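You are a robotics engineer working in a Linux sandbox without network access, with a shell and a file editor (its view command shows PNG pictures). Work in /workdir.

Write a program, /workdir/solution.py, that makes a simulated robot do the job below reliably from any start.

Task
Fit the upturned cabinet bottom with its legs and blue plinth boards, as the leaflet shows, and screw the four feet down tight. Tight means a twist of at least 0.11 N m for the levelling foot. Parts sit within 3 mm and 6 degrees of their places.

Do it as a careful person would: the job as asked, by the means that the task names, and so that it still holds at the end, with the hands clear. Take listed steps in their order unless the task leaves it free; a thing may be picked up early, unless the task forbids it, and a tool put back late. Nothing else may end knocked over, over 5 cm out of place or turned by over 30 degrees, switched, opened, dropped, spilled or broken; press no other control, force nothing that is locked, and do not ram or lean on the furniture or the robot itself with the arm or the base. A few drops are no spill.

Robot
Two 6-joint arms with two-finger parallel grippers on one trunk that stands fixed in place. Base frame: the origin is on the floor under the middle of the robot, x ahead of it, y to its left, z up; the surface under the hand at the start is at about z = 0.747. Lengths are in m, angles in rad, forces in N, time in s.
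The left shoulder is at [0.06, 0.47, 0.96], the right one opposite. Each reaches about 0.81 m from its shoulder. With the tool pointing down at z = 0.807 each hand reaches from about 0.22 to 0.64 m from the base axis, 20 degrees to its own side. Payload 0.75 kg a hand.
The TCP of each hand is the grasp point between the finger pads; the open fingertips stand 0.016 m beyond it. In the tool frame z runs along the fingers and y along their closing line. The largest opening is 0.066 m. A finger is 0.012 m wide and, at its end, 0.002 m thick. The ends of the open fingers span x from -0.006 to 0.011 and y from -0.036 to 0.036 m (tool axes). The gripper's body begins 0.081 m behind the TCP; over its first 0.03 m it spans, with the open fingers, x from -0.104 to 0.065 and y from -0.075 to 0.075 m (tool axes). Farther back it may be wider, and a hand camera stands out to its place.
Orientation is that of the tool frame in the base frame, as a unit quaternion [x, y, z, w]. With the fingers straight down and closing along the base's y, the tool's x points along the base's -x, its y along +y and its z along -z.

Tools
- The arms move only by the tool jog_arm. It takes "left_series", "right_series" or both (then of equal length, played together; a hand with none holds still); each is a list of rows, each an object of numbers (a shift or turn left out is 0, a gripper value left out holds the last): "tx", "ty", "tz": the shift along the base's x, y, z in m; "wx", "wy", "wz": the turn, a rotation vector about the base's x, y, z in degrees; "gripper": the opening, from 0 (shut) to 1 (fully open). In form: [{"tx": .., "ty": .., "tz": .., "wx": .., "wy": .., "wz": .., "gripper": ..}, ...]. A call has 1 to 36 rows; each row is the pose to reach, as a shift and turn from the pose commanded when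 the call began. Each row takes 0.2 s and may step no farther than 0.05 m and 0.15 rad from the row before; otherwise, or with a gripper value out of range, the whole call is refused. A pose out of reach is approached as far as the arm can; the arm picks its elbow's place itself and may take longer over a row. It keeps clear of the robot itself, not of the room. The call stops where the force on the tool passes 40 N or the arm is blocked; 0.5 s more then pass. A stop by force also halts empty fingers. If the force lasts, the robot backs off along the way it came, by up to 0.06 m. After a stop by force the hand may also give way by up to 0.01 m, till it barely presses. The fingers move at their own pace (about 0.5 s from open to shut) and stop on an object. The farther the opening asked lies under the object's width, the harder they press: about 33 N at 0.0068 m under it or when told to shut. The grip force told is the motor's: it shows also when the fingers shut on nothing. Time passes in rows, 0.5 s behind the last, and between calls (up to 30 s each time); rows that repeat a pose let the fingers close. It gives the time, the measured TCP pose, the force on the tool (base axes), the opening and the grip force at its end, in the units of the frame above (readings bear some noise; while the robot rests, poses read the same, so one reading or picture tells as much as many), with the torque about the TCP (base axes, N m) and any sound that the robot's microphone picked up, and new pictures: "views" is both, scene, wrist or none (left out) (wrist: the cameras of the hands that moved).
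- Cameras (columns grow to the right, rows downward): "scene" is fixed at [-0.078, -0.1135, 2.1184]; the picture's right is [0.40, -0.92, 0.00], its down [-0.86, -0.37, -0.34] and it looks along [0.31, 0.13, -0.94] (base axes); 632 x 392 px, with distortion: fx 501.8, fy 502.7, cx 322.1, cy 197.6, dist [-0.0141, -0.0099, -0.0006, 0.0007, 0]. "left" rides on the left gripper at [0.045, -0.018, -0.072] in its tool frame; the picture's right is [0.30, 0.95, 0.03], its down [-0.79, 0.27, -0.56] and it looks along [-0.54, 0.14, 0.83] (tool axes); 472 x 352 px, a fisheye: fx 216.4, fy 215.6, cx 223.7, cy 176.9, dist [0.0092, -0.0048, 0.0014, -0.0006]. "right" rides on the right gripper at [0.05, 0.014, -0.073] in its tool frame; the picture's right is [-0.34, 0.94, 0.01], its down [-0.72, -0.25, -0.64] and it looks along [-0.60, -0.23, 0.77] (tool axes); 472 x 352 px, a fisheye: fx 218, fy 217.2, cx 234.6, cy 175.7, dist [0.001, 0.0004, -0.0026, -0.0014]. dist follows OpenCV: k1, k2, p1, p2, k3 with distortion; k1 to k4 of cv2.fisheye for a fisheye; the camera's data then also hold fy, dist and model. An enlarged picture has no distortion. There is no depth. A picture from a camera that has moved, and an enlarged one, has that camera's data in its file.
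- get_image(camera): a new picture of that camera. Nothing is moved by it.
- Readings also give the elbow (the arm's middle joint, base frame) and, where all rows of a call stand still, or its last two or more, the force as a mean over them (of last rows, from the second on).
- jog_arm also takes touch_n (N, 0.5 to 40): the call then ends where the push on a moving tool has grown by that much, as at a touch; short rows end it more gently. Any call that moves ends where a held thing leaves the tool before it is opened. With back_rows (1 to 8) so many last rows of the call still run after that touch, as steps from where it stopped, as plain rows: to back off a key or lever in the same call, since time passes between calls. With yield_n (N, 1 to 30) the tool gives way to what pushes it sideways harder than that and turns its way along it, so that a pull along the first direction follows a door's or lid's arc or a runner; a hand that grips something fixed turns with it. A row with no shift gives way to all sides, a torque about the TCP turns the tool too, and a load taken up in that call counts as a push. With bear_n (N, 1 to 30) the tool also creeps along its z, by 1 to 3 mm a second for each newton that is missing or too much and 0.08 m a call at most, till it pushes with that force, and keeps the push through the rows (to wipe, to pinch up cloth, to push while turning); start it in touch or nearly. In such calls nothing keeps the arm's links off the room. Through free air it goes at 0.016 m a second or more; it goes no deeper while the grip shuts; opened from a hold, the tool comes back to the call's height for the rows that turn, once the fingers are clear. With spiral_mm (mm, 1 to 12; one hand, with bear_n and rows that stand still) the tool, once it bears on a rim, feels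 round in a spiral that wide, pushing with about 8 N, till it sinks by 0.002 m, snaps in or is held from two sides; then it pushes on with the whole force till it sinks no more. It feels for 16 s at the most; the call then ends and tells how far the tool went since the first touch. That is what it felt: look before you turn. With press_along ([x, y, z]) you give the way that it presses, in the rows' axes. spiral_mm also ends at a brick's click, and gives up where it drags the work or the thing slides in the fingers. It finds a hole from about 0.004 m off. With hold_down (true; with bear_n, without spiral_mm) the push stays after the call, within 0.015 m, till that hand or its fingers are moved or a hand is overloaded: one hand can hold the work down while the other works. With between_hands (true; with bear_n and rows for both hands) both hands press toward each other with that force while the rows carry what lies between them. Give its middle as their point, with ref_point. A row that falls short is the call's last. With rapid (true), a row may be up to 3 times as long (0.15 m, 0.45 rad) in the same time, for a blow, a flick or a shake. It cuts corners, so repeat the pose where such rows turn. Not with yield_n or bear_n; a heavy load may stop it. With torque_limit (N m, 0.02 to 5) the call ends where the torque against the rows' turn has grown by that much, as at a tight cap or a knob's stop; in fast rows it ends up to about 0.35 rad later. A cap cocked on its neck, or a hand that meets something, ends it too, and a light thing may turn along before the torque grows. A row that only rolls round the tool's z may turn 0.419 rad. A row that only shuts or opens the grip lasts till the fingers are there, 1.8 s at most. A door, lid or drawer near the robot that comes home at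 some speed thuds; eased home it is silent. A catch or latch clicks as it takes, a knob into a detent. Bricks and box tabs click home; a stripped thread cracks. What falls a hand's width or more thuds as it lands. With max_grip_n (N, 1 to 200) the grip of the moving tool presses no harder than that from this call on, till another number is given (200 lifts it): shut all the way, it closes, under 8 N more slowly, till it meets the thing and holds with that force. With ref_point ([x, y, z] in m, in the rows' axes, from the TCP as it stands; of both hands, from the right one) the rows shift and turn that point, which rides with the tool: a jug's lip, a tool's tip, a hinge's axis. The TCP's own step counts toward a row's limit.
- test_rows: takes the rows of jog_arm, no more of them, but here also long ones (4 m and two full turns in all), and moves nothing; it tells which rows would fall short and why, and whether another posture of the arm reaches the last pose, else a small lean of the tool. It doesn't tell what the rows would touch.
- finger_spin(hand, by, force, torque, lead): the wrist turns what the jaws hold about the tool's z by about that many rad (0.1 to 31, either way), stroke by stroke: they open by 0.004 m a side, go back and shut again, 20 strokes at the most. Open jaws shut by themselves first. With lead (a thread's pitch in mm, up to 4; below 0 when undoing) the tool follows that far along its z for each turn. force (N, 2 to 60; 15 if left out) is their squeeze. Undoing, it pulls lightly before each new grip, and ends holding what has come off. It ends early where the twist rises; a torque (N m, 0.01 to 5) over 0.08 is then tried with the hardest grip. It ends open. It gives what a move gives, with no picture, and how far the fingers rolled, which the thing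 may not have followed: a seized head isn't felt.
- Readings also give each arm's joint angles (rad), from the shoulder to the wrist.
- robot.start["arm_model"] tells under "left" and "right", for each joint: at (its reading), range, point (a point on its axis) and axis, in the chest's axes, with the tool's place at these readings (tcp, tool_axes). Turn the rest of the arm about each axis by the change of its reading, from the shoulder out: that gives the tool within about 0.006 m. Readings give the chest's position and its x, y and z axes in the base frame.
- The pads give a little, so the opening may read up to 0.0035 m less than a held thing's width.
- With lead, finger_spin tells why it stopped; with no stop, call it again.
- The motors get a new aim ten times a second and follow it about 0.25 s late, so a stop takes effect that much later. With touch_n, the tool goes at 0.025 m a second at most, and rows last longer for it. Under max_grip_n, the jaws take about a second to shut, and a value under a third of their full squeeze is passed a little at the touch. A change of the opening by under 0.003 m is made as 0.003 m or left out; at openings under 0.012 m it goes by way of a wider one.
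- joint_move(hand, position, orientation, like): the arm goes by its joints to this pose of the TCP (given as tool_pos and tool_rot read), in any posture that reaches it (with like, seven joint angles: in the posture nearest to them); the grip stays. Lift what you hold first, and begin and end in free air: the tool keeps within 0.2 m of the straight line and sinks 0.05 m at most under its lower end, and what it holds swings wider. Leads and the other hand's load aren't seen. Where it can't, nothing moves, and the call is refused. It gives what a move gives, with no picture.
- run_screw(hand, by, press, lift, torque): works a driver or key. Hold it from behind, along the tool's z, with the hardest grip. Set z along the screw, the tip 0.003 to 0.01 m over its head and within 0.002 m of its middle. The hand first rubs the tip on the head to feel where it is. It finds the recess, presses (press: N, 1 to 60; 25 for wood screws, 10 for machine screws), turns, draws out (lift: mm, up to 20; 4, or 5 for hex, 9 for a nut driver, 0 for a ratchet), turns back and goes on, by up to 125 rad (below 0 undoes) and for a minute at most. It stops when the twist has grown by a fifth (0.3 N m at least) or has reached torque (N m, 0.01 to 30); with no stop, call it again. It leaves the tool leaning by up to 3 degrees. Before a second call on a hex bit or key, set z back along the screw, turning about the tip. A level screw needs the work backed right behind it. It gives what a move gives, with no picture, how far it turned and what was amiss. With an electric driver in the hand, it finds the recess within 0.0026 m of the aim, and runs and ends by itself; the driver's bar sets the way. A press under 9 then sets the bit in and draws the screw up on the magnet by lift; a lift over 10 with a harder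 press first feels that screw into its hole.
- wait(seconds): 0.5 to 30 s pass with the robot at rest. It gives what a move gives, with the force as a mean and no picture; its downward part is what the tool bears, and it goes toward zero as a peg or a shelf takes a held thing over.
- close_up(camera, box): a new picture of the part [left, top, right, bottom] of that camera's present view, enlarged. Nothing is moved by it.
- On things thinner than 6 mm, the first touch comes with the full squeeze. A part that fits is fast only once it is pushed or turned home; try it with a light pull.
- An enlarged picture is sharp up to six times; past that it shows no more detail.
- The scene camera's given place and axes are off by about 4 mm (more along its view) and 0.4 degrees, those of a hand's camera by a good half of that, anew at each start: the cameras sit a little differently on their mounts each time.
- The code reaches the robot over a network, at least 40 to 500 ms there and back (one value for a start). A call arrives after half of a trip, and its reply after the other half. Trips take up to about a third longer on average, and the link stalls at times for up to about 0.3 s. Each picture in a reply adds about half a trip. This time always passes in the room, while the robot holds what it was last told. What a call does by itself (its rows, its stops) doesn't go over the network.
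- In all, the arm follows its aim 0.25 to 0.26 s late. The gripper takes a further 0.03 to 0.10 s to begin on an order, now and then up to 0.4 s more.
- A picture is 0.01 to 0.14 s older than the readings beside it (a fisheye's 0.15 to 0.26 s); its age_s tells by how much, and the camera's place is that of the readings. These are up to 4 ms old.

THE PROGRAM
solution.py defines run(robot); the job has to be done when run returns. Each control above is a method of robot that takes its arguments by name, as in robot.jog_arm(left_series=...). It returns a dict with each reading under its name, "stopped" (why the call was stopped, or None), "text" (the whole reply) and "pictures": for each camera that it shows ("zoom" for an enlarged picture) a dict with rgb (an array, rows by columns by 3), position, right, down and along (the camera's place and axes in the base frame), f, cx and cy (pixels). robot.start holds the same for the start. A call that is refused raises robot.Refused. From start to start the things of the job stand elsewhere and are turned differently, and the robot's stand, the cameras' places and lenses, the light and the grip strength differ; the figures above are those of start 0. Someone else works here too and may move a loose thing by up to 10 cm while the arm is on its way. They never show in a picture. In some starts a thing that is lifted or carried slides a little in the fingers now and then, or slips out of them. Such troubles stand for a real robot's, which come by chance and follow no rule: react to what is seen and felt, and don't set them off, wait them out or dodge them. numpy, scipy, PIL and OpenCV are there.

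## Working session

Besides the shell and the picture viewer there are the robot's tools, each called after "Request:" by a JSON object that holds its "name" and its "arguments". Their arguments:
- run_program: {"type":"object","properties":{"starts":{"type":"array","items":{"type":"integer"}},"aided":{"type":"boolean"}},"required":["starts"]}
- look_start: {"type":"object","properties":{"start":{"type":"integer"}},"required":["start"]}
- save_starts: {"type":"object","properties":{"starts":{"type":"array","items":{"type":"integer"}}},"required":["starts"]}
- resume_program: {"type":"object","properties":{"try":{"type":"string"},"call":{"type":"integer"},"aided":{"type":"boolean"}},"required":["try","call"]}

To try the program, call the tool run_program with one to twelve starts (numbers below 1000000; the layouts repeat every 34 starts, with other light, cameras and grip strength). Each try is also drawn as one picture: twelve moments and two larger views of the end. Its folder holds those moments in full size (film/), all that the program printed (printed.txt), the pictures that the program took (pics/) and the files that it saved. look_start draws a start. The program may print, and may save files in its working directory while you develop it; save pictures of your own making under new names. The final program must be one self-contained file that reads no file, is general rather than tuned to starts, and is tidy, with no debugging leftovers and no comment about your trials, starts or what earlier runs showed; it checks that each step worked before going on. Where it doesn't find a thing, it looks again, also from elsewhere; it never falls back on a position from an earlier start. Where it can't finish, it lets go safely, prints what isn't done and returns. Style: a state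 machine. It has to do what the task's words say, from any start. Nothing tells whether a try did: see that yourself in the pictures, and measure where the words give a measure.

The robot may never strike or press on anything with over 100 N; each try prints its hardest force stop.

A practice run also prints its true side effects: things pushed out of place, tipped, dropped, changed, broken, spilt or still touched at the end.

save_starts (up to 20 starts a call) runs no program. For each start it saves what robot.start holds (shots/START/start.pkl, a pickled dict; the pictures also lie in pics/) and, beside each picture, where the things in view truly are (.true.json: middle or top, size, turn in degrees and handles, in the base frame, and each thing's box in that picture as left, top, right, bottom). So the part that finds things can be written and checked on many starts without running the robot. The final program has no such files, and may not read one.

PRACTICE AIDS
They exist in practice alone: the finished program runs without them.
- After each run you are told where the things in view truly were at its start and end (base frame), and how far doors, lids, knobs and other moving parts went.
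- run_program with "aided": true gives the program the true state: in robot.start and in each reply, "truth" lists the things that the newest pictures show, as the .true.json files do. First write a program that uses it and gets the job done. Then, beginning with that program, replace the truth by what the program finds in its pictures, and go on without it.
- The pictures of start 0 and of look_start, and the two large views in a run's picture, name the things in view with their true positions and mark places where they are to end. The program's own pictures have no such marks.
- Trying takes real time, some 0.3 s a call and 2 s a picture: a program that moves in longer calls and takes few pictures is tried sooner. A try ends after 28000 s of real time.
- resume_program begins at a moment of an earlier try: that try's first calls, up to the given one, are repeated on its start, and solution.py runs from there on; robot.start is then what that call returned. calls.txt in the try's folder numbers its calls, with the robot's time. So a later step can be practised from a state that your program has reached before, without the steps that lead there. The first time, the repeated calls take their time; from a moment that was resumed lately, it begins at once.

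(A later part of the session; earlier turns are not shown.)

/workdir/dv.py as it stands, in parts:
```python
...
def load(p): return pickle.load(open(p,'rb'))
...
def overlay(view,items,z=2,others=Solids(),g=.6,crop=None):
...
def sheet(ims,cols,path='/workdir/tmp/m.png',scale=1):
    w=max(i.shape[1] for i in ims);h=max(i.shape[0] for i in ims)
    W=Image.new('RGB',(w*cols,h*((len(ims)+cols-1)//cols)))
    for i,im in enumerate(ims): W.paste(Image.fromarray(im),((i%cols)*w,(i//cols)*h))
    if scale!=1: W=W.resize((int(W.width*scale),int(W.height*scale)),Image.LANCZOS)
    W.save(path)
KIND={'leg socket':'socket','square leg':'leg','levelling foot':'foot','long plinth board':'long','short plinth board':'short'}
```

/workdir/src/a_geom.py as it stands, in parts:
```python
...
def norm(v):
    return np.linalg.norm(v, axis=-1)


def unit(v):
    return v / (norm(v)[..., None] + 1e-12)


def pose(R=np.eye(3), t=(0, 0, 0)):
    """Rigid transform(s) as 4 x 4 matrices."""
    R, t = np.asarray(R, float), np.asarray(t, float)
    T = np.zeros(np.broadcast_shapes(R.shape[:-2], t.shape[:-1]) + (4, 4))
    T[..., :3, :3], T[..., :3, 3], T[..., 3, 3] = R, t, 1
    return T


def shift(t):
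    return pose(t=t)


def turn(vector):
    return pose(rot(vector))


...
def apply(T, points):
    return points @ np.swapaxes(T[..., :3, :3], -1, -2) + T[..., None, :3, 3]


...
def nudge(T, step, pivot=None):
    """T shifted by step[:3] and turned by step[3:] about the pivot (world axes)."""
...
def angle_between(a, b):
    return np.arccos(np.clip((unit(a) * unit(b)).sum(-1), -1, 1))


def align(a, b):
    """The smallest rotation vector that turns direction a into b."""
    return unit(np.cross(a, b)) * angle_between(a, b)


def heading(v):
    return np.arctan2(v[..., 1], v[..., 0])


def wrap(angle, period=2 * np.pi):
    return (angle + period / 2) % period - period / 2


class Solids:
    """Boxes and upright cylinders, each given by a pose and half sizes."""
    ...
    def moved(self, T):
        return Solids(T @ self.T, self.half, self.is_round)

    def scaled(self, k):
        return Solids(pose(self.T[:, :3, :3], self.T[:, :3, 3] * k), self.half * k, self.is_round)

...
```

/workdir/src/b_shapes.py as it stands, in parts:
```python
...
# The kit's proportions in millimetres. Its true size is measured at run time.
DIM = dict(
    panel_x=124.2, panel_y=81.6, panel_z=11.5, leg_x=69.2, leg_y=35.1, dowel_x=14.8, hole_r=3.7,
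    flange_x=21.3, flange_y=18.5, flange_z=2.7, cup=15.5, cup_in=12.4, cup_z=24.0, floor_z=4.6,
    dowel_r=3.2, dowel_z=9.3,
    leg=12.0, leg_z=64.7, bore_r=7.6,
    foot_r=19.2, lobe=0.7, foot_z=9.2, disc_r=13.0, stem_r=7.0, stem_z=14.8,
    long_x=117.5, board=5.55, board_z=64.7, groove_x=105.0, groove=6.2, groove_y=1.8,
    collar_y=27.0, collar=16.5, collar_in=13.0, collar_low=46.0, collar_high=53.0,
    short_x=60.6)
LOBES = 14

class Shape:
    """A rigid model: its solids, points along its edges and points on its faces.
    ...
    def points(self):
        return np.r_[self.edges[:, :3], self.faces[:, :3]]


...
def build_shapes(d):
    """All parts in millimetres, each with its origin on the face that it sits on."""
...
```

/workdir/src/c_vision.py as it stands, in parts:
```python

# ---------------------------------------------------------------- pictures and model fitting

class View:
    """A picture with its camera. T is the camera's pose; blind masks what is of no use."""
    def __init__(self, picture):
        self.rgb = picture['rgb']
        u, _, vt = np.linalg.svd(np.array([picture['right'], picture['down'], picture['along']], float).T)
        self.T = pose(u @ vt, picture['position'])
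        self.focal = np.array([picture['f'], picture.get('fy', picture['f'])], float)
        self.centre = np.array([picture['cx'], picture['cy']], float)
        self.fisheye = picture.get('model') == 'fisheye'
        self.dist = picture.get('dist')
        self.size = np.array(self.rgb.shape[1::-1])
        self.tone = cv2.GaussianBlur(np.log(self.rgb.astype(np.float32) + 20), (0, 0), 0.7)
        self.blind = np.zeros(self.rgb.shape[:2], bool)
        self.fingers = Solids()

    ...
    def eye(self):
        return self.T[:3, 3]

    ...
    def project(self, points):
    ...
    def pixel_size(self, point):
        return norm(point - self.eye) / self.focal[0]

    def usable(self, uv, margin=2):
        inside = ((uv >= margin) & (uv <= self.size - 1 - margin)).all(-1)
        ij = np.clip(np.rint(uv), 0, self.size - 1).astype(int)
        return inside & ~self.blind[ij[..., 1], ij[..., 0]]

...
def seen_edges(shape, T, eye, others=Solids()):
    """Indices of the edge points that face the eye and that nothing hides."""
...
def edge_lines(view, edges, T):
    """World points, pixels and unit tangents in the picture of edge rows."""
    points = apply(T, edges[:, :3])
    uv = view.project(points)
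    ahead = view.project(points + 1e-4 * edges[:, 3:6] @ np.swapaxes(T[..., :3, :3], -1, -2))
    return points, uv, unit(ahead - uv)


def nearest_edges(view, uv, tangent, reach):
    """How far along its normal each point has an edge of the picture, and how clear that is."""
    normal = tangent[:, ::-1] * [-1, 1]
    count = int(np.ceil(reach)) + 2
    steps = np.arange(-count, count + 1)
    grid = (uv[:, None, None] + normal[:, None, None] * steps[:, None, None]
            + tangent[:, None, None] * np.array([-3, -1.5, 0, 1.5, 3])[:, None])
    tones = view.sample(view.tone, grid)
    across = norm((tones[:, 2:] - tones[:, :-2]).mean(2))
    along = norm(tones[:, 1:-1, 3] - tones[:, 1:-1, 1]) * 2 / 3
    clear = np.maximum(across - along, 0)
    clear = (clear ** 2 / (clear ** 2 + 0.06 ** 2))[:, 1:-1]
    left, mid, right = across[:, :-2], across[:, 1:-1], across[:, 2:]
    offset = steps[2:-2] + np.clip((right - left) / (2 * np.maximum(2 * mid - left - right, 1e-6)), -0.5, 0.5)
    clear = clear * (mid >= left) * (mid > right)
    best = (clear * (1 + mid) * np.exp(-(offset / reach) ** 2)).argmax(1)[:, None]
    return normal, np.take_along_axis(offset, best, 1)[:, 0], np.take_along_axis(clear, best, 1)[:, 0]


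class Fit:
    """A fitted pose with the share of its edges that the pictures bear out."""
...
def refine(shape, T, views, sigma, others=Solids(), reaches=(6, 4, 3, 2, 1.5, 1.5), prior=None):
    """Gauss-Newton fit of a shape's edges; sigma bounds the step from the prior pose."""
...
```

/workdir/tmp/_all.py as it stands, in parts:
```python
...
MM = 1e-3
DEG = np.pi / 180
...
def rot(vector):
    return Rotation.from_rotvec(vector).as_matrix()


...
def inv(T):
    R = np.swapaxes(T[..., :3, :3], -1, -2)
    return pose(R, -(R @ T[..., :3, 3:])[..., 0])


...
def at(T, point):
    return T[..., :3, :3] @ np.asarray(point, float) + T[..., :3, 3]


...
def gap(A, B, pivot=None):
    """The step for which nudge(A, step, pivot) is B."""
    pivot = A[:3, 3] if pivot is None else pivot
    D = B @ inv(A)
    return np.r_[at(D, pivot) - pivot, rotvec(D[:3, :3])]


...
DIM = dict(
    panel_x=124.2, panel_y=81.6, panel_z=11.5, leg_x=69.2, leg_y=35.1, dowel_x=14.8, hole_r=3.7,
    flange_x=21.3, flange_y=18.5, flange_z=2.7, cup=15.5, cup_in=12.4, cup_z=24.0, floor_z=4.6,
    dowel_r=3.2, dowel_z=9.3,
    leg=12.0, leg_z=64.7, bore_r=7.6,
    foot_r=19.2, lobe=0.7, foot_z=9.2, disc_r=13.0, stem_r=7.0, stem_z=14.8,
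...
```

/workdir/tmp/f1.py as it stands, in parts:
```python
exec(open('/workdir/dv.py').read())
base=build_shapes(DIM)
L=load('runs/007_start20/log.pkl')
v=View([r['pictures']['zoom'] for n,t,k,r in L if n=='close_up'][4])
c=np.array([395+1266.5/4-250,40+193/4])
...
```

```bash
cd /workdir; cat >> src/c_vision.py <<'E'


def edge_maps(view, tolerance):
    """For eight directions: how clear an edge running that way is near each pixel."""
    cache = view.__dict__.setdefault('maps', {})
    if tolerance not in cache:
        gx, gy = (cv2.Sobel(view.tone, cv2.CV_32F, i, 1 - i, scale=0.25) for i in (1, 0))
        xx, xy, yy = (cv2.GaussianBlur((a * b).sum(2), (0, 0), 1.0) for a, b in ((gx, gx), (gx, gy), (gy, gy)))
        power = np.hypot(xx - yy, 2 * xy)
        direction = np.arctan2(2 * xy, xx - yy) / 2 + np.pi / 2
        clear = power / (power + 0.07 ** 2)
        kernel = cv2.getStructuringElement(cv2.MORPH_ELLIPSE, (2 * tolerance + 1,) * 2)
        maps = []
        for i in range(8):
            fit = (clear * np.exp(-(wrap(direction - i * np.pi / 8, np.pi) / 0.35) ** 2)).astype(np.float32)
            fit = cv2.GaussianBlur(cv2.dilate(fit, kernel), (0, 0), 0.3 + tolerance / 2)
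            maps.append(np.where(view.blind, np.float32(0.25), fit))
        cache[tolerance] = np.pad(np.stack(maps, -1), ((1, 1), (1, 1), (0, 0)), constant_values=0.25)
    return cache[tolerance]


def edge_votes(view, edges, poses, tolerance):
    """For each pose: the summed response of the edge maps under the edge points."""
    _, uv, tangent = edge_lines(view, edges, poses)
    ij = (np.clip(np.rint(uv), -1, view.size) + 1).astype(int)
    bins = np.rint(heading(tangent) * 8 / np.pi).astype(int) % 8
    return edge_maps(view, tolerance)[ij[..., 1], ij[..., 0], bins].sum(-1)


def thin(rows, count):
    return rows[np.linspace(0, len(rows) - 1, min(count, len(rows))).astype(int)]


def search(shape, T, views, sigma, others=Solids(), tries=4000, keep=6):
    """The best fit of a shape among poses scattered by sigma round T."""
    rng = np.random.default_rng(0)
    sigma = np.asarray(sigma, float)
    pivot = at(T, shape.middle)
    seen = [thin(shape.edges[seen_edges(shape, T, v.eye, others + v.fingers)], 90) for v in views]
    used = [(v, e) for v, e in zip(views, seen) if len(e) > 3]
    if not used:
        return Fit(T, 0.0, 0, np.diag(sigma ** -2))
    steps = rng.normal(size=(tries, 6))
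    for tolerance, spread in ((5, 0.25), (3, 0.1), (2, 0)):
        poses = nudge(T, steps * sigma, pivot)
        votes = sum(edge_votes(v, e, poses, tolerance) for v, e in used) / sum(len(e) for _, e in used)
        order = np.argsort(0.004 * (steps ** 2).sum(1) - votes)
        if spread:
            steps = np.repeat(steps[order[:60]], 25, 0)
            steps = steps + spread * rng.normal(size=steps.shape)
    marks = thin(shape.edges[:, :3], 12)
    starts, shown = [T], []
    for candidate in poses[order[:400]]:
        uv = views[0].project(apply(candidate, marks))
        if len(starts) <= keep and all(norm(uv - other).mean() > 3 for other in shown):
            starts.append(candidate)
            shown.append(uv)
    fits = [refine(shape, start, views, sigma, others, prior=T) for start in starts]
    return max(fits, key=lambda f: f.score - 0.004 * ((gap(T, f.T, pivot) / sigma) ** 2).sum())
E
cat > tmp/f2.py <<'E'
exec(open('/workdir/dv.py').read())
base=build_shapes(DIM)
CEN=dict(socket=(0,0,7.35),leg=(0,0,32.35),foot=(0,0,-2.8),long=(0,19,32.35),short=(0,0,32.35))
inst=[];ims=[]
for s,K in ((17,1.0),(20,240/235),(30,1.0)):
    L=load(f'runs/007_start{s}/log.pkl')
    views=[View(r['pictures']['zoom']) for n,t,k,r in L if n=='close_up']
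    truth=[r for n,t,k,r in L if t=='scene'][0]['truth']
    sh={k:v.scaled(K*MM) for k,v in base.items()}
    items=[]
    for t in truth:
        if t['tilt']>1: continue
        k=KIND[t['name']]
        T=pose(rot(t['yaw']*DEG*Z),t['centre'])@shift(-np.array(CEN[k])*K*MM); items.append((k,T))
    allsh=Shape()
    for k,T in items: allsh+=sh[k].moved(T)
    f=search(allsh,np.eye(4),views,[.008,.008,.001,.001,.001,.005],tries=1500)
    print(s,f.score,gap(np.eye(4),f.T,allsh.middle)*1000)
    for v in views: v.T=inv(f.T)@v.T
    sb=[t for t in truth if t['name'].startswith('short')]
    a=sb[0]['yaw']*DEG+np.pi; ex=rot(a*Z)@X; ey=rot(a*Z)@Y
    c=np.mean([t['centre'] for t in sb],0)+K*(.3155*ey+.018*ex); c[2]=sb[0]['centre'][2]-.03235*K+.0115*K
    f=search(sh['panel'],pose(rot((a+np.pi/2)*Z),c),views,[.008,.008,.0003,.001,.001,.01],allsh.solids)
    items.append(('panel',f.T))
    for i,(k,T) in enumerate(items):
        oth=Solids()
        for j,(k2,T2) in enumerate(items):
            if j!=i: oth+=sh[k2].solids.moved(T2)
        f=search(sh[k],T,views,[.001,.001,.0003,.002,.002,.2 if k=='foot' else .01],oth,tries=500,keep=3)
        print(k,round(f.score,2),f.count,end='; ')
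        if f.count>40: inst.append([s,K,k,f.T,T,views,oth])
    print()
pickle.dump([(s,K,k,T,T0,[v.T for v in views],(oth.T,oth.half,oth.is_round)) for s,K,k,T,T0,views,oth in inst],open('tmp/inst.pkl','wb'))
E
time python3 tmp/f2.py
cat > tmp/f3.py <<'E'
exec(open('/workdir/dv.py').read())
inst=[list(i) for i in load('tmp/inst.pkl')]
V={}
for s in (17,20,30):
    V[s]=[View(r['pictures']['zoom']) for n,t,k,r in load(f'runs/007_start{s}/log.pkl') if n=='close_up']
for i in inst:
    for v,T in zip(V[i[0]],i[5]): v.T=T
D=dict(DIM); names=list(D); K={17:1.0,20:240/235,30:1.0}; S=[17,20,30]
nd=len(names)+3
for reach in (7,6,5,4,3,3,2,2,1.5,1.5):
    base=build_shapes(D); dE={k:np.zeros((len(v.edges),3,len(names))) for k,v in base.items()}
    for j,n in enumerate(names):
        b=build_shapes({**D,n:D[n]+1e-5})
        for k in b: dE[k][:,:,j]=(b[k].edges[:,:3]-base[k].edges[:,:3])/1e-5
    N=nd+6*len(inst); H=np.zeros((N,N)); g=np.zeros(N); sc={}
    H[np.arange(nd),np.arange(nd)]=[1]*len(names)+[1e10,1e4,1e4]
    for ii,(s,_,k,T,T0,_,oth) in enumerate(inst):
        sh=base[k].scaled(K[s]*MM); oth=Solids(*oth); piv=at(T,sh.middle)
        for v in V[s]:
            idx=seen_edges(sh,T,v.eye,oth); P,uv,tg=edge_lines(v,sh.edges[idx],T); ok=v.usable(uv)
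            if ok.sum()<5: continue
            idx,P,uv,tg=idx[ok],P[ok],uv[ok],tg[ok]
            nm,off,cl=nearest_edges(v,uv,tg,reach)
            sl=((v.project(P[:,None]+1e-5*np.eye(3))-uv[:,None])*nm[:,None]).sum(2)/1e-5
            J=np.zeros((len(P),N)); J[:,nd+6*ii:nd+6*ii+6]=np.c_[sl,np.cross(P-piv,sl)]
            so=sl@T[:3,:3]
            J[:,:len(names)]=np.einsum('ni,nij->nj',so,dE[k][idx])*K[s]*MM
            J[:,len(names)+S.index(s)]=(so*base[k].edges[idx,:3]).sum(1)*MM
            w=cl/(1+(off/(reach/1.5))**2)**2
            H+=J.T@(J*w[:,None]); g+=J.T@(w*off); sc.setdefault(k,[]).extend(cl*np.exp(-.5*off**2))
        st=np.array([.003,.003,.0002,.002,.002,1])**-2; sl_=slice(nd+6*ii,nd+6*ii+6)
        H[sl_,sl_]+=np.diag(st); g[sl_]+=st*gap(T,T0,piv)*[0,0,1,1,1,0]; inst[ii].append(piv)
    x=np.linalg.solve(H,g)
    for j,n in enumerate(names): D[n]+=x[j]
    for j,s in enumerate(S): K[s]+=x[len(names)+j]
    for ii,i in enumerate(inst): i[3]=nudge(i[3],x[nd+6*ii:nd+6*ii+6],i.pop())
    print({k:round(float(np.mean(v)),2) for k,v in sc.items()})
sd=np.sqrt(np.diag(np.linalg.inv(H)))
print({n:(round(float(D[n]),2),round(float(sd[j]),2)) for j,n in enumerate(names)},K)
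base=build_shapes(D); ims=[]
for s,j in ((17,1),(17,4),(17,6),(20,0),(20,4),(20,3)):
    ims.append(overlay(V[s][j],[(base[i[2]].scaled(K[s]*MM),i[3]) for i in inst if i[0]==s],z=1.4))
sheet(ims,2)
E
time python3 tmp/f3.py
```

```text
17 0.5433025909850406 [-4.94  1.93 -4.53 -1.93  0.14  9.54]
socket 0.71 715; leg 0.79 303; socket 0.68 494; leg 0.71 327; socket 0.72 272; leg 0.67 211; socket 0.69 250; leg 0.86 186; long 0.67 944; short 0.77 342; long 0.51 674; short 0.74 309; foot 0.43 398; foot 0.49 358; foot 0.46 402; panel 0.86 622; 
20 0.6018923348927896 [ 7.08  9.4  -3.83  0.14 -0.33  4.72]
leg 0.77 308; socket 0.76 648; leg 0.8 539; socket 0.82 296; leg 0.82 442; socket 0.8 200; leg 0.74 326; long 0.58 1324; short 0.85 714; long 0.6 1409; short 0.82 516; foot 0.54 815; foot 0.55 625; foot 0.56 410; panel 0.71 576; 
30 0.5913324751855853 [-4.51  4.34 -5.44  0.54 -0.59 -6.23]
socket 0.82 551; leg 0.92 185; socket 0.8 429; leg 0.79 366; socket 0.82 403; leg 0.0 0; socket 0.85 479; leg 0.85 282; long 0.58 1093; short 0.8 597; long 0.56 859; short 0.77 361; foot 0.55 386; foot 0.56 795; foot 0.56 593; panel 0.79 547; 
{'socket': 0.71, 'leg': 0.76, 'long': 0.53, 'short': 0.79, 'foot': 0.51, 'panel': 0.79}
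{'socket': 0.76, 'leg': 0.78, 'long': 0.61, 'short': 0.84, 'foot': 0.77, 'panel': 0.96}
{'socket': 0.79, 'leg': 0.79, 'long': 0.7, 'short': 0.84, 'foot': 0.78, 'panel': 0.96}
{'socket': 0.81, 'leg': 0.8, 'long': 0.73, 'short': 0.84, 'foot': 0.79, 'panel': 0.96}
{'socket': 0.82, 'leg': 0.81, 'long': 0.76, 'short': 0.85, 'foot': 0.8, 'panel': 0.96}
{'socket': 0.82, 'leg': 0.81, 'long': 0.79, 'short': 0.85, 'foot': 0.8, 'panel': 0.96}
{'socket': 0.83, 'leg': 0.81, 'long': 0.77, 'short': 0.85, 'foot': 0.8, 'panel': 0.96}
{'socket': 0.83, 'leg': 0.81, 'long': 0.78, 'short': 0.85, 'foot': 0.8, 'panel': 0.96}
{'socket': 0.83, 'leg': 0.81, 'long': 0.78, 'short': 0.85, 'foot': 0.8, 'panel': 0.96}
{'socket': 0.83, 'leg': 0.81, 'long': 0.78, 'short': 0.85, 'foot': 0.8, 'panel': 0.96}
{'panel_x': (124.88, 0.06), 'panel_y': (81.52, 0.06), 'panel_z': (11.5, 1.0), 'leg_x': (69.29, 0.04), 'leg_y': (35.23, 0.05), 'dowel_x': (14.79, 0.04), 'hole_r': (3.59, 0.03), 'flange_x': (21.21, 0.03), 'flange_y': (18.48, 0.03), 'flange_z': (2.55, 0.05), 'cup': (15.52, 0.01), 'cup_in': (12.39, 0.02), 'cup_z': (23.15, 0.05), 'floor_z': (4.6, 1.0), 'dowel_r': (4.08, 0.11), 'dowel_z': (9.3, 1.0), 'leg': (11.9, 0.01), 'leg_z': (64.25, 0.11), 'bore_r': (7.62, 0.02), 'foot_r': (19.43, 0.01), 'lobe': (0.56, 0.01), 'foot_z': (10.79, 0.04), 'disc_r': (13.65, 0.02), 'stem_r': (7.97, 0.17), 'stem_z': (13.49, 0.21), 'long_x': (117.07, 0.08), 'board': (5.53, 0.01), 'board_z': (64.31, 0.07), 'groove_x': (103.59, 0.12), 'groove': (5.96, 0.11), 'groove_y': (1.96, 0.09), 'collar_y': (27.79, 0.04), 'collar': (15.96, 0.03), 'collar_in': (12.83, 0.02), 'collar_low': (45.67, 0.09), 'collar_high': (45.69, 0.08), 'short_x': (59.98, 0.05)} {17: np.float64(0.9999999345559806), 20: np.float64(1.0252248659980383), 30: np.float64(1.0031545522384426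)}
real	0m43.064s
user	0m40.010s
sys	0m3.148s

real	0m27.160s
user	0m39.385s
sys	0m0.181s
```

View /workdir/tmp/m.png

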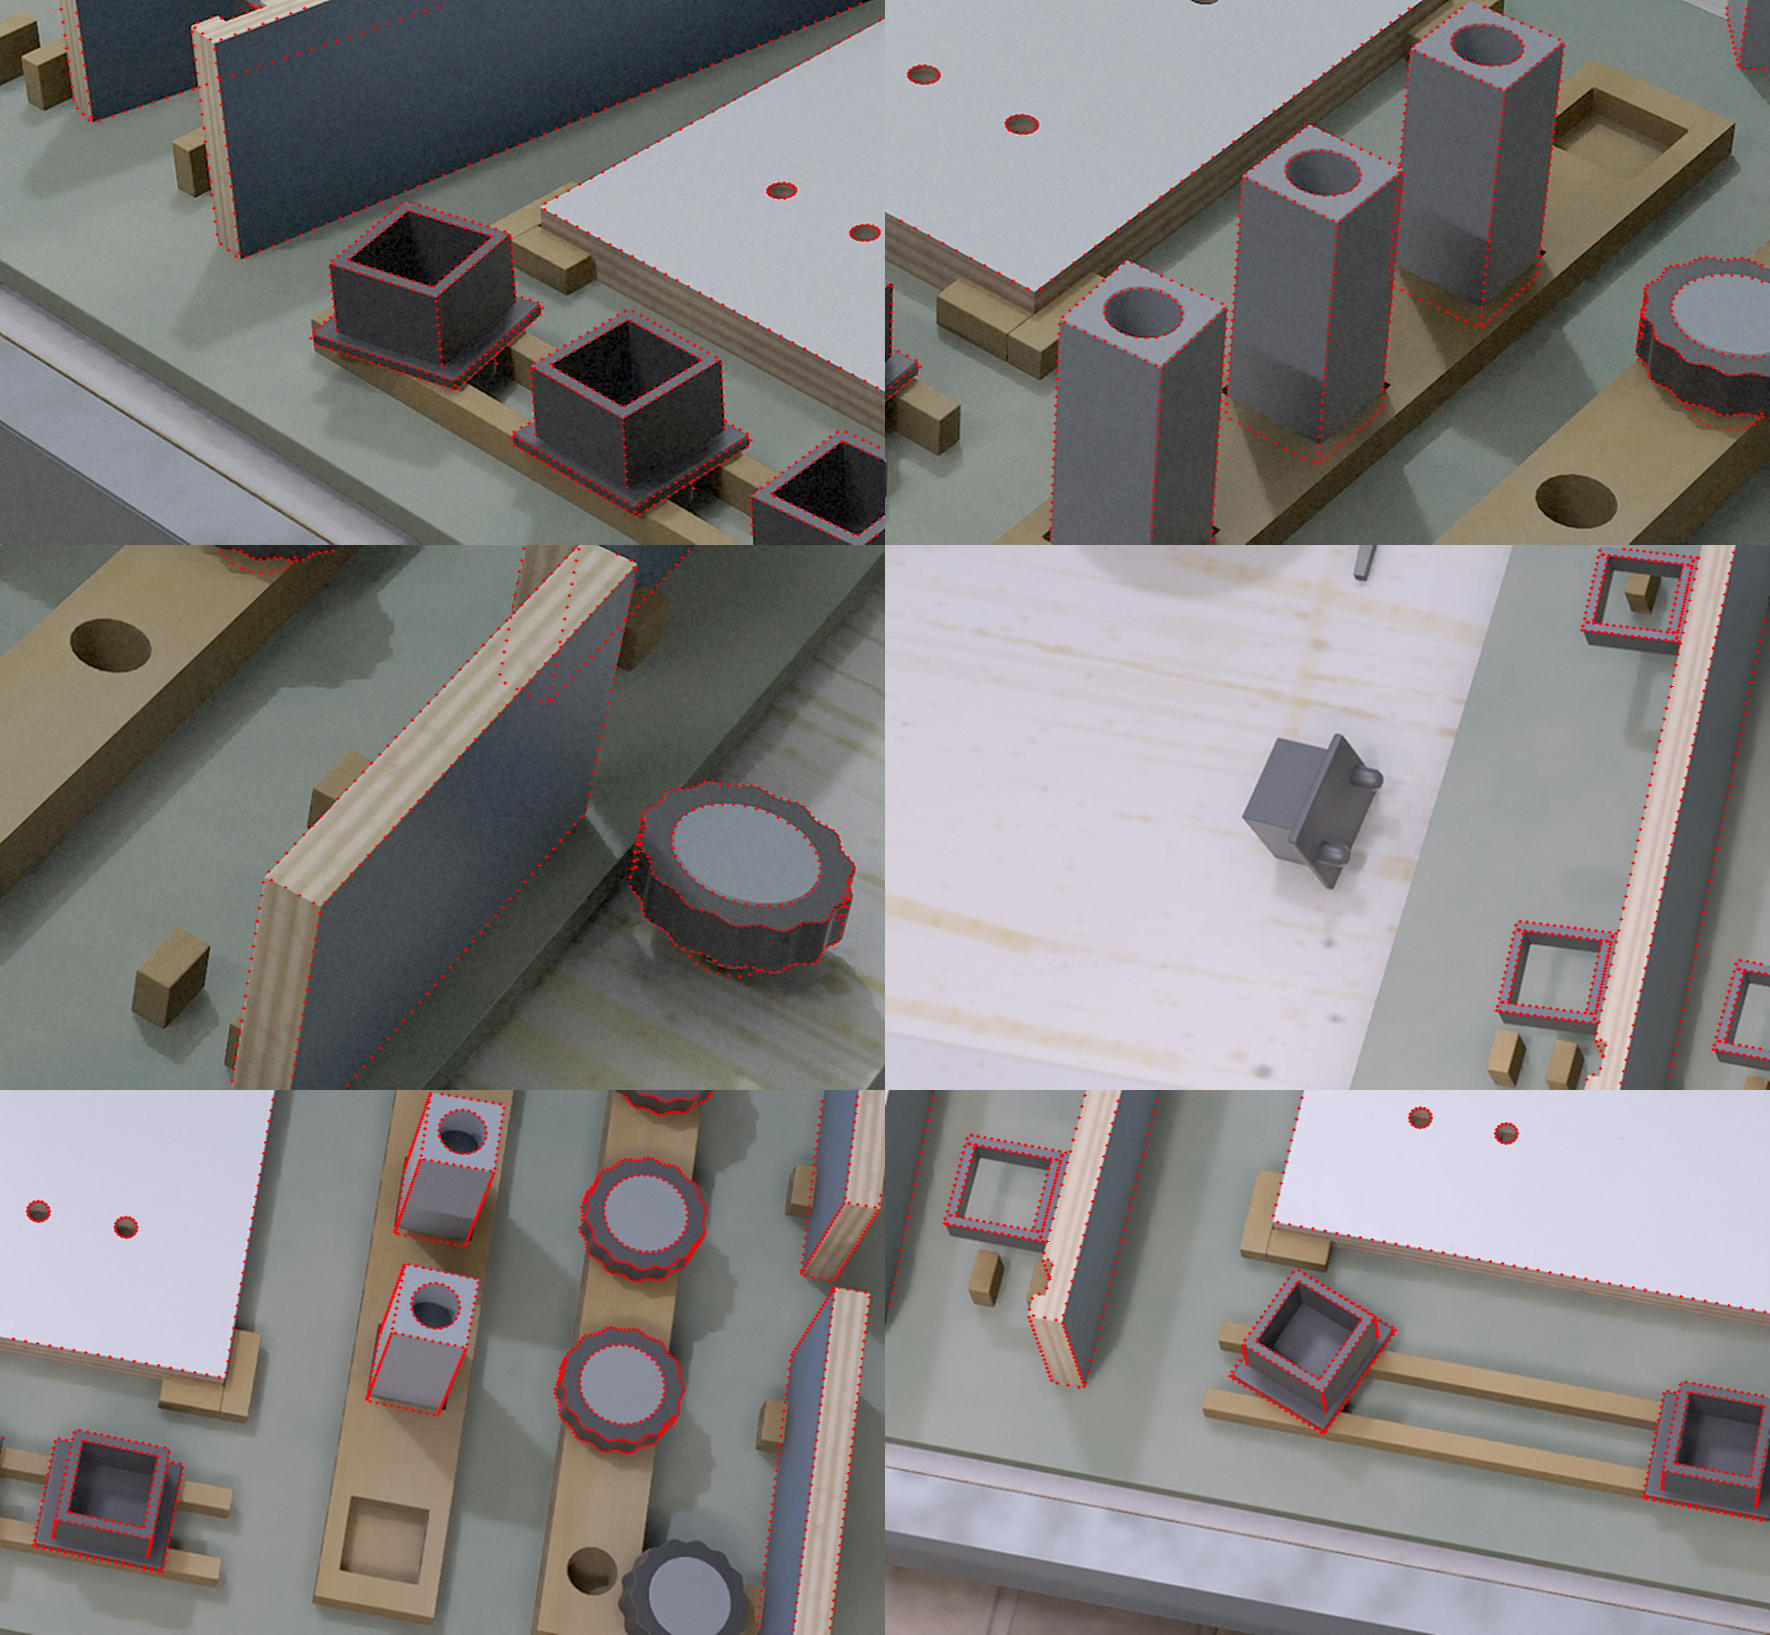

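```bash
cd /workdir; python3 - <<'E'
import re
s=open('src/c_vision.py').read()
s=s.replace("self.tone = cv2.GaussianBlur(np.log(self.rgb.astype(np.float32) + 20), (0, 0), 0.7)","self.tone = cv2.GaussianBlur(self.rgb.astype(np.float32), (0, 0), 0.7)")
s=s.replace("""    clear = np.maximum(across - along, 0)
    clear = (clear ** 2 / (clear ** 2 + 0.06 ** 2))[:, 1:-1]
""","""    contrast = (np.maximum(across - along, 0) / (tones[:, 1:-1].mean((2, 3)) + 20))[:, 1:-1]
    clear = contrast ** 2 / (contrast ** 2 + 0.06 ** 2)
""").replace("(clear * (1 + mid) *","(clear * (1 + contrast) *")
s=s.replace("gx, gy = (cv2.Sobel(view.tone, cv2.CV_32F","gx, gy = (cv2.Sobel(np.log(view.tone + 20), cv2.CV_32F")
open('src/c_vision.py','w').write(s)
s=open('tmp/f3.py').read()
s=s.replace("D=dict(DIM);","D={**DIM,'collar_y':27.8,'collar':16,'collar_in':12.8,'collar_low':37.5,'collar_high':45.7,'groove_x':103.6,'foot_z':10.8,'disc_r':13.6,'foot_r':19.4,'cup_z':23.2,'stem_z':13.4,'dowel_z':10.2};")
s=s.replace("nd=len(names)+3","""nd=len(names)+3
base=build_shapes(D)
for s,k,c,Rs in ((20,'socket',[0.411,0.373,0.768],[rot(-2*DEG*Z)@rot(a*98*DEG*X) for a in (1,-1)]),(30,'foot',[0.696,-0.182,0.769],[rot(a*DEG*Z)@rot(np.pi*X) for a in (0,8,16)]),(17,'foot',[0.618,-0.07,0.763],[rot(a*DEG*Z)@rot(44*DEG*X) for a in range(0,360,20)])):
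    sh=base[k].scaled(K[s]*MM)
    fs=[search(sh,pose(R,c)@shift(-sh.middle),V[s],[.002,.002,.001,.1,.1,.1],tries=1000) for R in Rs]
    f=max(fs,key=lambda f:f.score); print(k,f.score,f.count); inst.append([s,0,k,f.T,f.T,None,((),(),())])
""").replace("(7,6,5,4,3,3,2,2,1.5,1.5)","(4,3,3,2,2,1.5,1.5)").replace(".0002,.002,.002,1]",".0002,.002 if T[2,2]>.99 else .1,.002 if T[2,2]>.99 else .1,1]")
s=s.replace("((17,1),(17,4),(17,6),(20,0),(20,4),(20,3))","((17,0),(20,0),(30,0),(20,3))").replace("z=1.4","z=1.3").replace("overlay(V[s][j],","overlay(V[s][j],").replace("    print({k:round(float(np.mean","    if reach<2: print({k:round(float(np.mean")
s=s.replace("print({n:(round(float(D[n]),2),round(float(sd[j]),2)) for j,n in enumerate(names)},K)","print(', '.join('%s=%.2f'%(n,D[n]) for n in names),K)")
open('tmp/f3.py','w').write(s)
E
python3 tmp/f3.py
```

```text
socket 0.7254527718094554 501
foot 0.7438899068250147 204
foot 0.5811070718399916 324
{'socket': 0.82, 'leg': 0.81, 'long': 0.82, 'short': 0.85, 'foot': 0.78, 'panel': 0.96}
{'socket': 0.82, 'leg': 0.81, 'long': 0.82, 'short': 0.85, 'foot': 0.78, 'panel': 0.96}
panel_x=124.84, panel_y=81.50, panel_z=11.50, leg_x=69.28, leg_y=35.24, dowel_x=14.78, hole_r=3.63, flange_x=21.19, flange_y=18.46, flange_z=2.57, cup=15.52, cup_in=12.43, cup_z=23.20, floor_z=4.60, dowel_r=3.37, dowel_z=10.20, leg=11.88, leg_z=64.46, bore_r=7.68, foot_r=19.43, lobe=0.57, foot_z=10.89, disc_r=13.61, stem_r=6.34, stem_z=13.00, long_x=117.05, board=5.52, board_z=64.26, groove_x=103.53, groove=5.99, groove_y=1.97, collar_y=27.79, collar=15.87, collar_in=12.85, collar_low=34.98, collar_high=45.83, short_x=59.99 {17: np.float64(0.999999976911087), 20: np.float64(1.0250409289786102), 30: np.float64(1.003089029912897)}
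```

View /workdir/tmp/m.png

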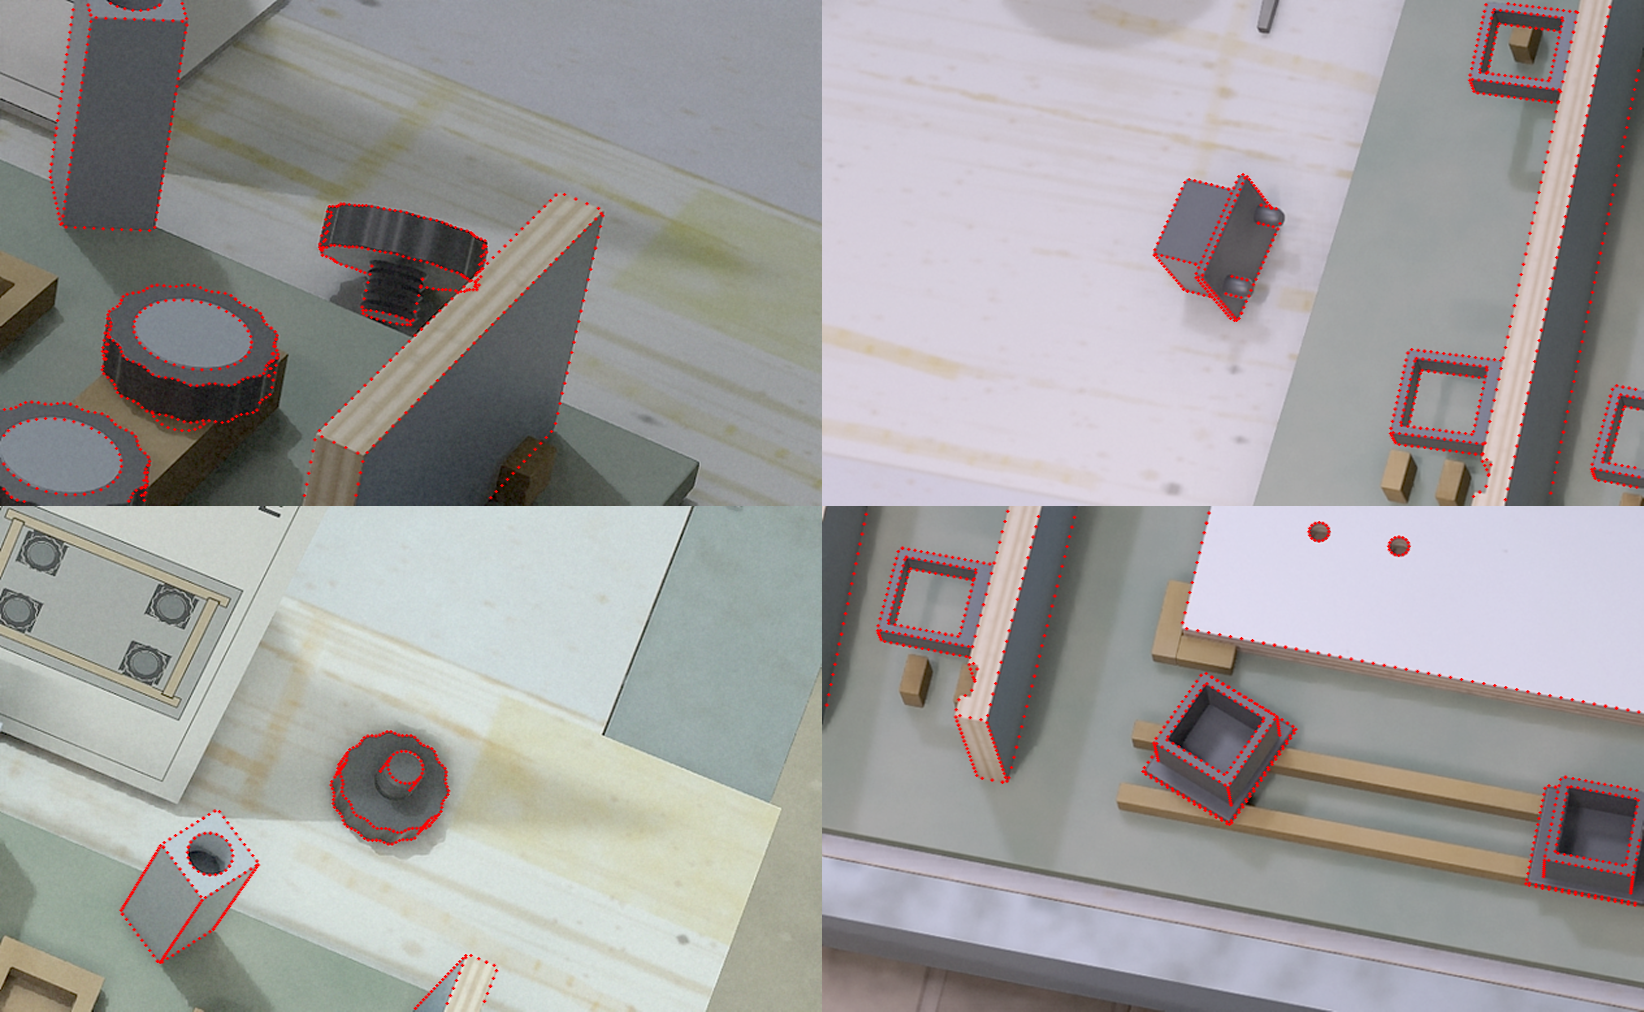

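```bash
cd /workdir; python3 - <<'E'
import re
s=open('src/b_shapes.py').read()
a=s.index('DIM = dict(');b=s.index('LOBES')
s=s[:a]+"""DIM = dict(
    panel_x=135.15, panel_y=88.2, panel_z=12.0, leg_x=75.0, leg_y=38.15, dowel_x=16.0, hole_r=3.93,
    flange_x=22.95, flange_y=19.98, flange_z=2.8, cup=16.8, cup_in=13.46, cup_z=25.1, floor_z=3.0,
    dowel_r=3.6, dowel_z=11.0,
    leg=12.88, leg_z=69.85, bore_r=8.3,
    foot_r=21.03, lobe=0.62, foot_z=11.8, disc_r=14.73, stem_r=7.0, stem_z=14.1,
    long_x=126.75, board=5.98, board_z=69.7, groove_x=112.1, groove=6.5, groove_y=2.1,
    collar_y=30.08, collar=17.18, collar_in=13.91, collar_low=37.9, collar_high=49.6,
    short_x=64.95)
"""+s[b:]
open('src/b_shapes.py','w').write(s)
E
cat > src/d_kin.py <<'E'


# ---------------------------------------------------------------- the arms' kinematics

class Chain:
    """One arm. Its angles are heading, shoulder lift, elbow bend, forearm roll, wrist bend and spin."""

    def __init__(self, model, chest):
        points = np.array(model['point']) + chest
        self.shoulder = points[1]
        self.upper = norm(points[3] - points[1])
        self.fore = norm(points[5] - points[3])
        self.hand = norm(np.array(model['tcp']) + chest - points[5])
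        self.reach = self.upper + self.fore - 6 * MM
        self.low = np.array([-2.6, -0.6, 0.0, -1.9, 0.3, -2.95])
        self.high = np.array([2.6, 2.6, 2.6, 1.9, 2.1, 2.95])

    def wrist(self, T):
        return T[..., :3, 3] - self.hand * T[..., :3, 2]

    def angles(self, T):
        """Inverse kinematics with the elbow up; a pose out of reach gets the stretched arm."""
        w = self.wrist(T) - self.shoulder
        a, b = self.upper, self.fore
        d = np.clip(norm(w), 0.05, a + b - 1e-6)
        head = heading(w)
        bend = np.arccos((d * d - a * a - b * b) / (2 * a * b))
        lift = np.arctan2(w[..., 2], norm(w[..., :2])) + np.arctan2(b * np.sin(bend), a + b * np.cos(bend))
        forearm = rot(head[..., None] * Z) @ rot((bend - lift)[..., None] * Y)
        M = np.swapaxes(forearm, -1, -2) @ T[..., :3, :3]
        pitch = np.arccos(np.clip(M[..., 0, 2], -1, 1))
        roll = np.arctan2(M[..., 1, 2], -M[..., 2, 2])
        spin = np.arctan2(M[..., 0, 1], -M[..., 0, 0])
        return np.stack([head, lift, bend, roll, pitch, spin], -1)

    def links(self, q):
        """The frames at the six joints, their axes, and the tool's pose."""
        q = np.asarray(q, float)
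        frames, axes = [], []
        T = shift(self.shoulder)
        for i, (length, axis) in enumerate(((0, Z), (0, -Y), (self.upper, Y), (self.fore, X), (0, Y), (0, X))):
            T = T @ shift(length * X) @ turn(q[..., i, None] * axis)
            frames.append(T)
            axes.append(T[..., :3, :3] @ axis)
        return np.stack(frames, -3), np.stack(axes, -2), T @ shift(self.hand * X) @ turn(np.pi / 2 * Y)

    def tool(self, q):
        return self.links(q)[2]

    def jacobian(self, q):
        frames, axes, T = self.links(q)
        return np.c_[np.cross(axes, T[:3, 3] - frames[:, :3, 3]), axes].T

    def slack(self, T):
        """How far, in metres of reach, a pose lies inside what the arm can do."""
        q = self.angles(T)
        limits = 0.2 * np.minimum(q - self.low, self.high - q)[..., [0, 1, 3, 4, 5]].min(-1)
        distance = norm(self.wrist(T) - self.shoulder)
        return np.minimum(np.minimum(self.reach - distance, distance - 0.2), limits)
E
cat > tmp/k1.py <<'E'
exec(open('/workdir/dv.py').read())
L=load('runs/005_start6/log.pkl'); st=load('shots/6/start.pkl')
for h in ('left','right'):
    C=Chain(st['arm_model'][h],st['chest position']); print(C.upper,C.fore,C.hand)
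    for n,t,k,r in L[::14]+[L[4],L[8],L[10]]:
        if n=='jog_arm':
            T=pose(Rotation.from_quat(r[h+'_tool_rot']).as_matrix(),r[h+'_tool_pos']); q=C.angles(T)
            print(q,np.array(r[h+'_joint angles'])[[0,1,3,4,5,6]],abs(C.tool(q)-T).max().round(5))
L=load('runs/006_start6/log.pkl');C=Chain(st['arm_model']['left'],st['chest position'])
np.set_printoptions(precision=0,suppress=True,linewidth=200,sign=' ')
q0=None;c0=None
for n,t,k,r in L:
    if n=='jog_arm':
        q=np.array(r['left_joint angles'])[[0,1,3,4,5,6]]*[-1,-1,1,1,1,1]; qc=C.angles(pose(r['cmd']['left'][1],r['cmd']['left'][0]))
        if q0 is None:q0=q;c0=qc
        print(((qc-c0)*1000).round().astype(int),((q-q0-qc+c0)*1000).round().astype(int),end=' | ' if r['clock']<0 else '\n')
E
python3 tmp/k1.py | awk 'NR<24 || NR%1==0' | head -78
```

```text
0.30590884263126494 0.29996676482570533 0.1997541989546152
[0.2  2.15 1.99 0.   1.73 0.2 ] [-0.2  -0.78  2.19  0.    1.73 -0.21] 0.0
[-0.8   0.92  1.04  0.    1.46 -0.8 ] [0.8  0.46 1.24 0.   1.46 0.8 ] 0.0
0.3058257837396971 0.29995217952200315 0.1997417082133824
[0.56 1.2  1.37 0.   1.42 0.55] [0.56 0.18 1.56 0.   1.42 0.55] 0.0
[0.56 1.2  1.37 0.   1.42 0.55] [0.56 0.18 1.56 0.   1.42 0.55] 0.0
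[ 0  0  0  0  0  0] [ 0  0  0  0  0  0]
[ 0  0  0  0  0  0] [ 0 -2  0  0 -2 -1]
[20  1  1  0 -1 20] [  2  -3   4   0  -6 -40]
[26  1  2  0 -1 26] [ -2  -5   3   0  -6 -52]
[32  1  2  0 -1 32] [ -1  -5   1   0  -6 -63]
[28  1  2  0 -1 28] [  3  -5   1   0  -6 -59]
[24  1  2  0 -1 24] [  7  -5   1   0  -6 -55]
[20  1  1  0 -1 20] [ 11  -5   2   0  -2 -49]
[16  1  1  0 -1 16] [ 12  -5   4   0  -2 -43]
[ 12   1   1   0   0  12] [ 10  -5   2   0  -2 -34]
[ 6  0  1  0  0  6] [ 13  -4   2   0  -2 -25]
[ 0  0  0  0  0  0] [ 14  -4   3   0  -3 -14]
[-20  -2  -3   0   1 -20] [ 9 -4  6  0 -4 29]
[ 0  0  0  0  0  0] [ 0 -6  1  0 -3  0]
[  1 -38 -66   0  28   1] [-1 -1 10  0 -5 -1]
[  1 -49 -86   0  37   1] [-1 -2 11  0 -7 -1]
[   1  -61 -107    0   46    1] [ 1 -2  9  0 -6 -2]
[  1 -53 -93   0  40   1] [  1 -10  -5   0  -1  -4]
[  1 -45 -80   0  34   1] [  1 -18 -11   0  -1  -4]
[  1 -38 -66   0  28   1] [  1 -25  -6   0  -2  -4]
[  1 -30 -52   0  22   1] [  1 -28  -6   0  -3  -4]
[  0 -22 -39   0  17   0] [  2 -29  -5   0  -1  -3]
[  0 -11 -19   0   8   0] [  2 -30  -7   0  -3  -3]
[ 0  0  0  0  0  0] [  3 -27  -4   0  -2  -3]
[ -1  36  62   0 -26  -1] [  4 -33 -10   0  -2  -2]
[ 0  0  0  0  0  0] [ 2 -4  5  0 -5 -3]
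[  0   9 -19   0  28   0] [  2 -15   3   0  -5  -3]
[  0  12 -25   0  36   0] [  2 -19   2   0  -1  -3]
[  0  14 -31   0  45   0] [  2 -21   1   0  -3  -3]
[  0  12 -27   0  39   0] [  2 -19  -3   0   1  -3]
[  0  11 -23   0  33   0] [  2 -18  -7   0   2  -3]
[  0   9 -19   0  28   0] [  2 -15 -11   0   4  -3]
[  0   7 -15   0  22   0] [  2 -13 -15   0   3  -3]
[  0   6 -11   0  17   0] [  2 -12  -8   0  -1  -3]
[ 0  3 -5  0  8  0] [ 3 -9 -7  0 -1 -3]
[ 0  0  0  0  0  0] [ 3 -6 -7  0 -2 -3]
[  0 -10  17   0 -27   0] [ 3 -3 -7  0 -1 -3]
[ 0  0  0  0  0  0] [  3 -13   7   0  -5  -3]
[  0   0   0   0   0 -17] [  2 -13   0   4   4  19]
[  0   0   0   0   0 -35] [  3 -13   0   4   4  56]
[  0   0   0   0   0 -52] [  3 -13   0   2   4  93]
[  0   0   0   0   0 -35] [  3 -13   0   2  -7  67]
[  0   0   0   0   0 -17] [  2 -13   0   2   4  33]
[ 0  0  0  0  0  0] [  3 -13   0   2 -10   0]
[  0   0   0   0   0  17] [  3 -13   0   5  -5 -36]
[  0   0   0   0   0  35] [  3 -13   0   5   4 -69]
[  0   0   0   0   0  52] [   2  -13    0    5    0 -109]
[-7  0 -1 18  1 41] [ 10 -13   1 -25  -3 -98]
[-14  -1  -2  36   2  30] [ 14 -12   2 -67   0 -78]
[-21  -2  -2  54   4  18] [ 14 -11   2 -97  -2 -58]
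[-14  -1  -2  36   2  30] [  7 -12   0 -72  -2 -70]
[-7  0 -1 18  1 41] [  2 -13  -3 -35   3 -88]
[  0   0   0   0   0  52] [   2  -13   -4    0    0 -109]
[  7   0   1 -18  -1  64] [   2  -13   -5   41    1 -135]
[ 14   1   1 -36  -1  75] [   0  -14   -5   71    1 -150]
[ 21   1   2 -54  -2  87] [   3  -14   -6  114    0 -181]
```

```bash
cd /workdir; cat > devarm.py <<'E'
exec(open('/workdir/dv.py').read())
DOWN=np.diag([-1.,1,-1])
class Dev:
    def __init__(s,robot):
        s.robot=robot; s.last=dict(robot.start); s.log=[]
        am=robot.start.get('arm_model') or load('/workdir/shots/6/start.pkl')['arm_model']
        s.C={h:Chain(am[h],[0,0,.96]) for h in ('left','right')}
        s.cmd={h:s.T(h) for h in s.C}
    def T(s,h): return pose(Rotation.from_quat(s.last[h+'_tool_rot']).as_matrix(),s.last[h+'_tool_pos'])
    def call(s,name,tag=None,**k):
        r=getattr(s.robot,name)(**k)
        s.last.update(r)
        s.log.append((name,tag,k,{**r,'cmd':dict(s.cmd),'T':{h:s.T(h) for h in s.C}}))
        return r
    def rows(s,h,Ts,g=None,**k):
        rows=[]
        for T in Ts:
            d=gap(s.cmd[h],T); row=dict(zip(['tx','ty','tz','wx','wy','wz'],map(float,np.r_[d[:3],d[3:]/DEG])))
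            if g is not None: row['gripper']=float(g)
            rows.append(row)
        s.cmd[h]=Ts[-1]
        return s.call('jog_arm',**{h+'_series':rows},**k)
    def go(s,h,T,g=None,**k):
        C=s.C[h]; a,b=C.angles(s.cmd[h]),C.angles(T)
        for n in range(1,200):
            Ts=C.tool(a+(b-a)*(np.arange(n+1)/n)[:,None]); d=np.array([gap(Ts[i],Ts[i+1]) for i in range(n)])
            if norm(d[:,:3]).max()<.04 and norm(d[:,3:]).max()<.14: break
        Ts=list(Ts[1:])
        for i in range(0,n,20): r=s.rows(h,Ts[i:i+20],g,**k)
        return r
    def lin(s,h,step,n=None,g=None,hold=0,**k):
        step=np.r_[step,np.zeros(6-len(step))]
        n=n or int(max(1,np.ceil(norm(step[:3])/.015),np.ceil(norm(step[3:])/.1)))
        return s.rows(h,[nudge(s.cmd[h],step*min(i,n)/n) for i in range(1,n+1+hold)],g,**k)
    def save(s,name='log.pkl'): pickle.dump(s.log,open(name,'wb'))
E
cat > solution.py <<'E'
exec(open('/workdir/devarm.py').read())
def run(robot):
    D=Dev(robot)
    park={'left':pose(rot(60*DEG*Z)@DOWN,[0.15,0.8,1.05]),'right':pose(rot(-60*DEG*Z)@DOWN,[0.15,-0.8,1.05])}
    for h in park: D.go(h,park[h])
    r=D.call('get_image',tag='scene',camera='scene'); c=View(r['pictures']['scene']); truth=r['truth']
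    sb=[t for t in truth if t['name'].startswith('short')]; K=sb[0]['size'][0]/.12
    a=sb[0]['yaw']*DEG+np.pi; ex=rot(a*Z)@X; ey=rot(a*Z)@Y
    P=np.mean([t['centre'] for t in sb],0)+K*(.3155*ey+.018*ex)-.02*Z
    def zoom(p,half,tag):
        u,v=c.project(np.array(p)); w=half/c.pixel_size(p)
        D.call('close_up',tag=tag,camera='scene',box=[int(x) for x in (max(0,u-w),max(0,v-w*.62),min(632,u+w),min(392,v+w*.62))])
    for i in(-1,1):
        for j in (-3,-1,1,3): zoom(P+i*.09*ex+j*.1*ey,.17,'tile')
    rng=np.random.default_rng(1)
    for h in park:
        C=D.C[h]; n=0
        while n<26:
            p=P+[rng.uniform(-.2,.1),rng.uniform(-.3,.3),rng.uniform(.12,.2)]
            R=rot(align(-Z,unit(np.r_[rng.normal(size=2)*.35,-1])))@rot(rng.uniform(-3,3)*Z)@DOWN
            T=pose(R,p); eye=at(T,[.05,0,-.072]); look=R@unit(np.array([-.3,0,.95]))
            if C.slack(T)<.005 or angle_between(P-eye,look)>.65 or norm(P-eye)>.3: continue
            if max(at(T,[x,y,-.1])[0] for x in(-.1,.06) for y in (-.07,.07))>P[0]+.15: continue
            n+=1
            D.go(h,T); D.call('get_image',tag=h,camera=h)
        if h=='left':
            p=np.array([.42,.1,1.02]); az=heading(p-C.shoulder)
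            Rb=rot(az*Z)@rot(-90*DEG*Y)@DOWN
            D.go(h,pose(rot(az*Z)@DOWN,p))
            D.go(h,pose(rot(az*Z)@rot(-75*DEG*Y)@DOWN,p))
            for spin,g in ((0,1),(0,.3),(90,1),(180,1)):
                R=rot(az*Z)@rot(-75*DEG*Y)@DOWN@rot(min(spin,165)*DEG*Z)
                D.go(h,pose(R,p),g); D.lin(h,[0,0,0],g=g,hold=3); zoom(at(D.T(h),[0,0,-.08]),.22,'grip')
                D.call('get_image',tag='own',camera=h)
            D.go(h,pose(rot(az*Z)@DOWN,p))
        D.go(h,park[h])
    D.save()
E
```

```text
(no output)
```

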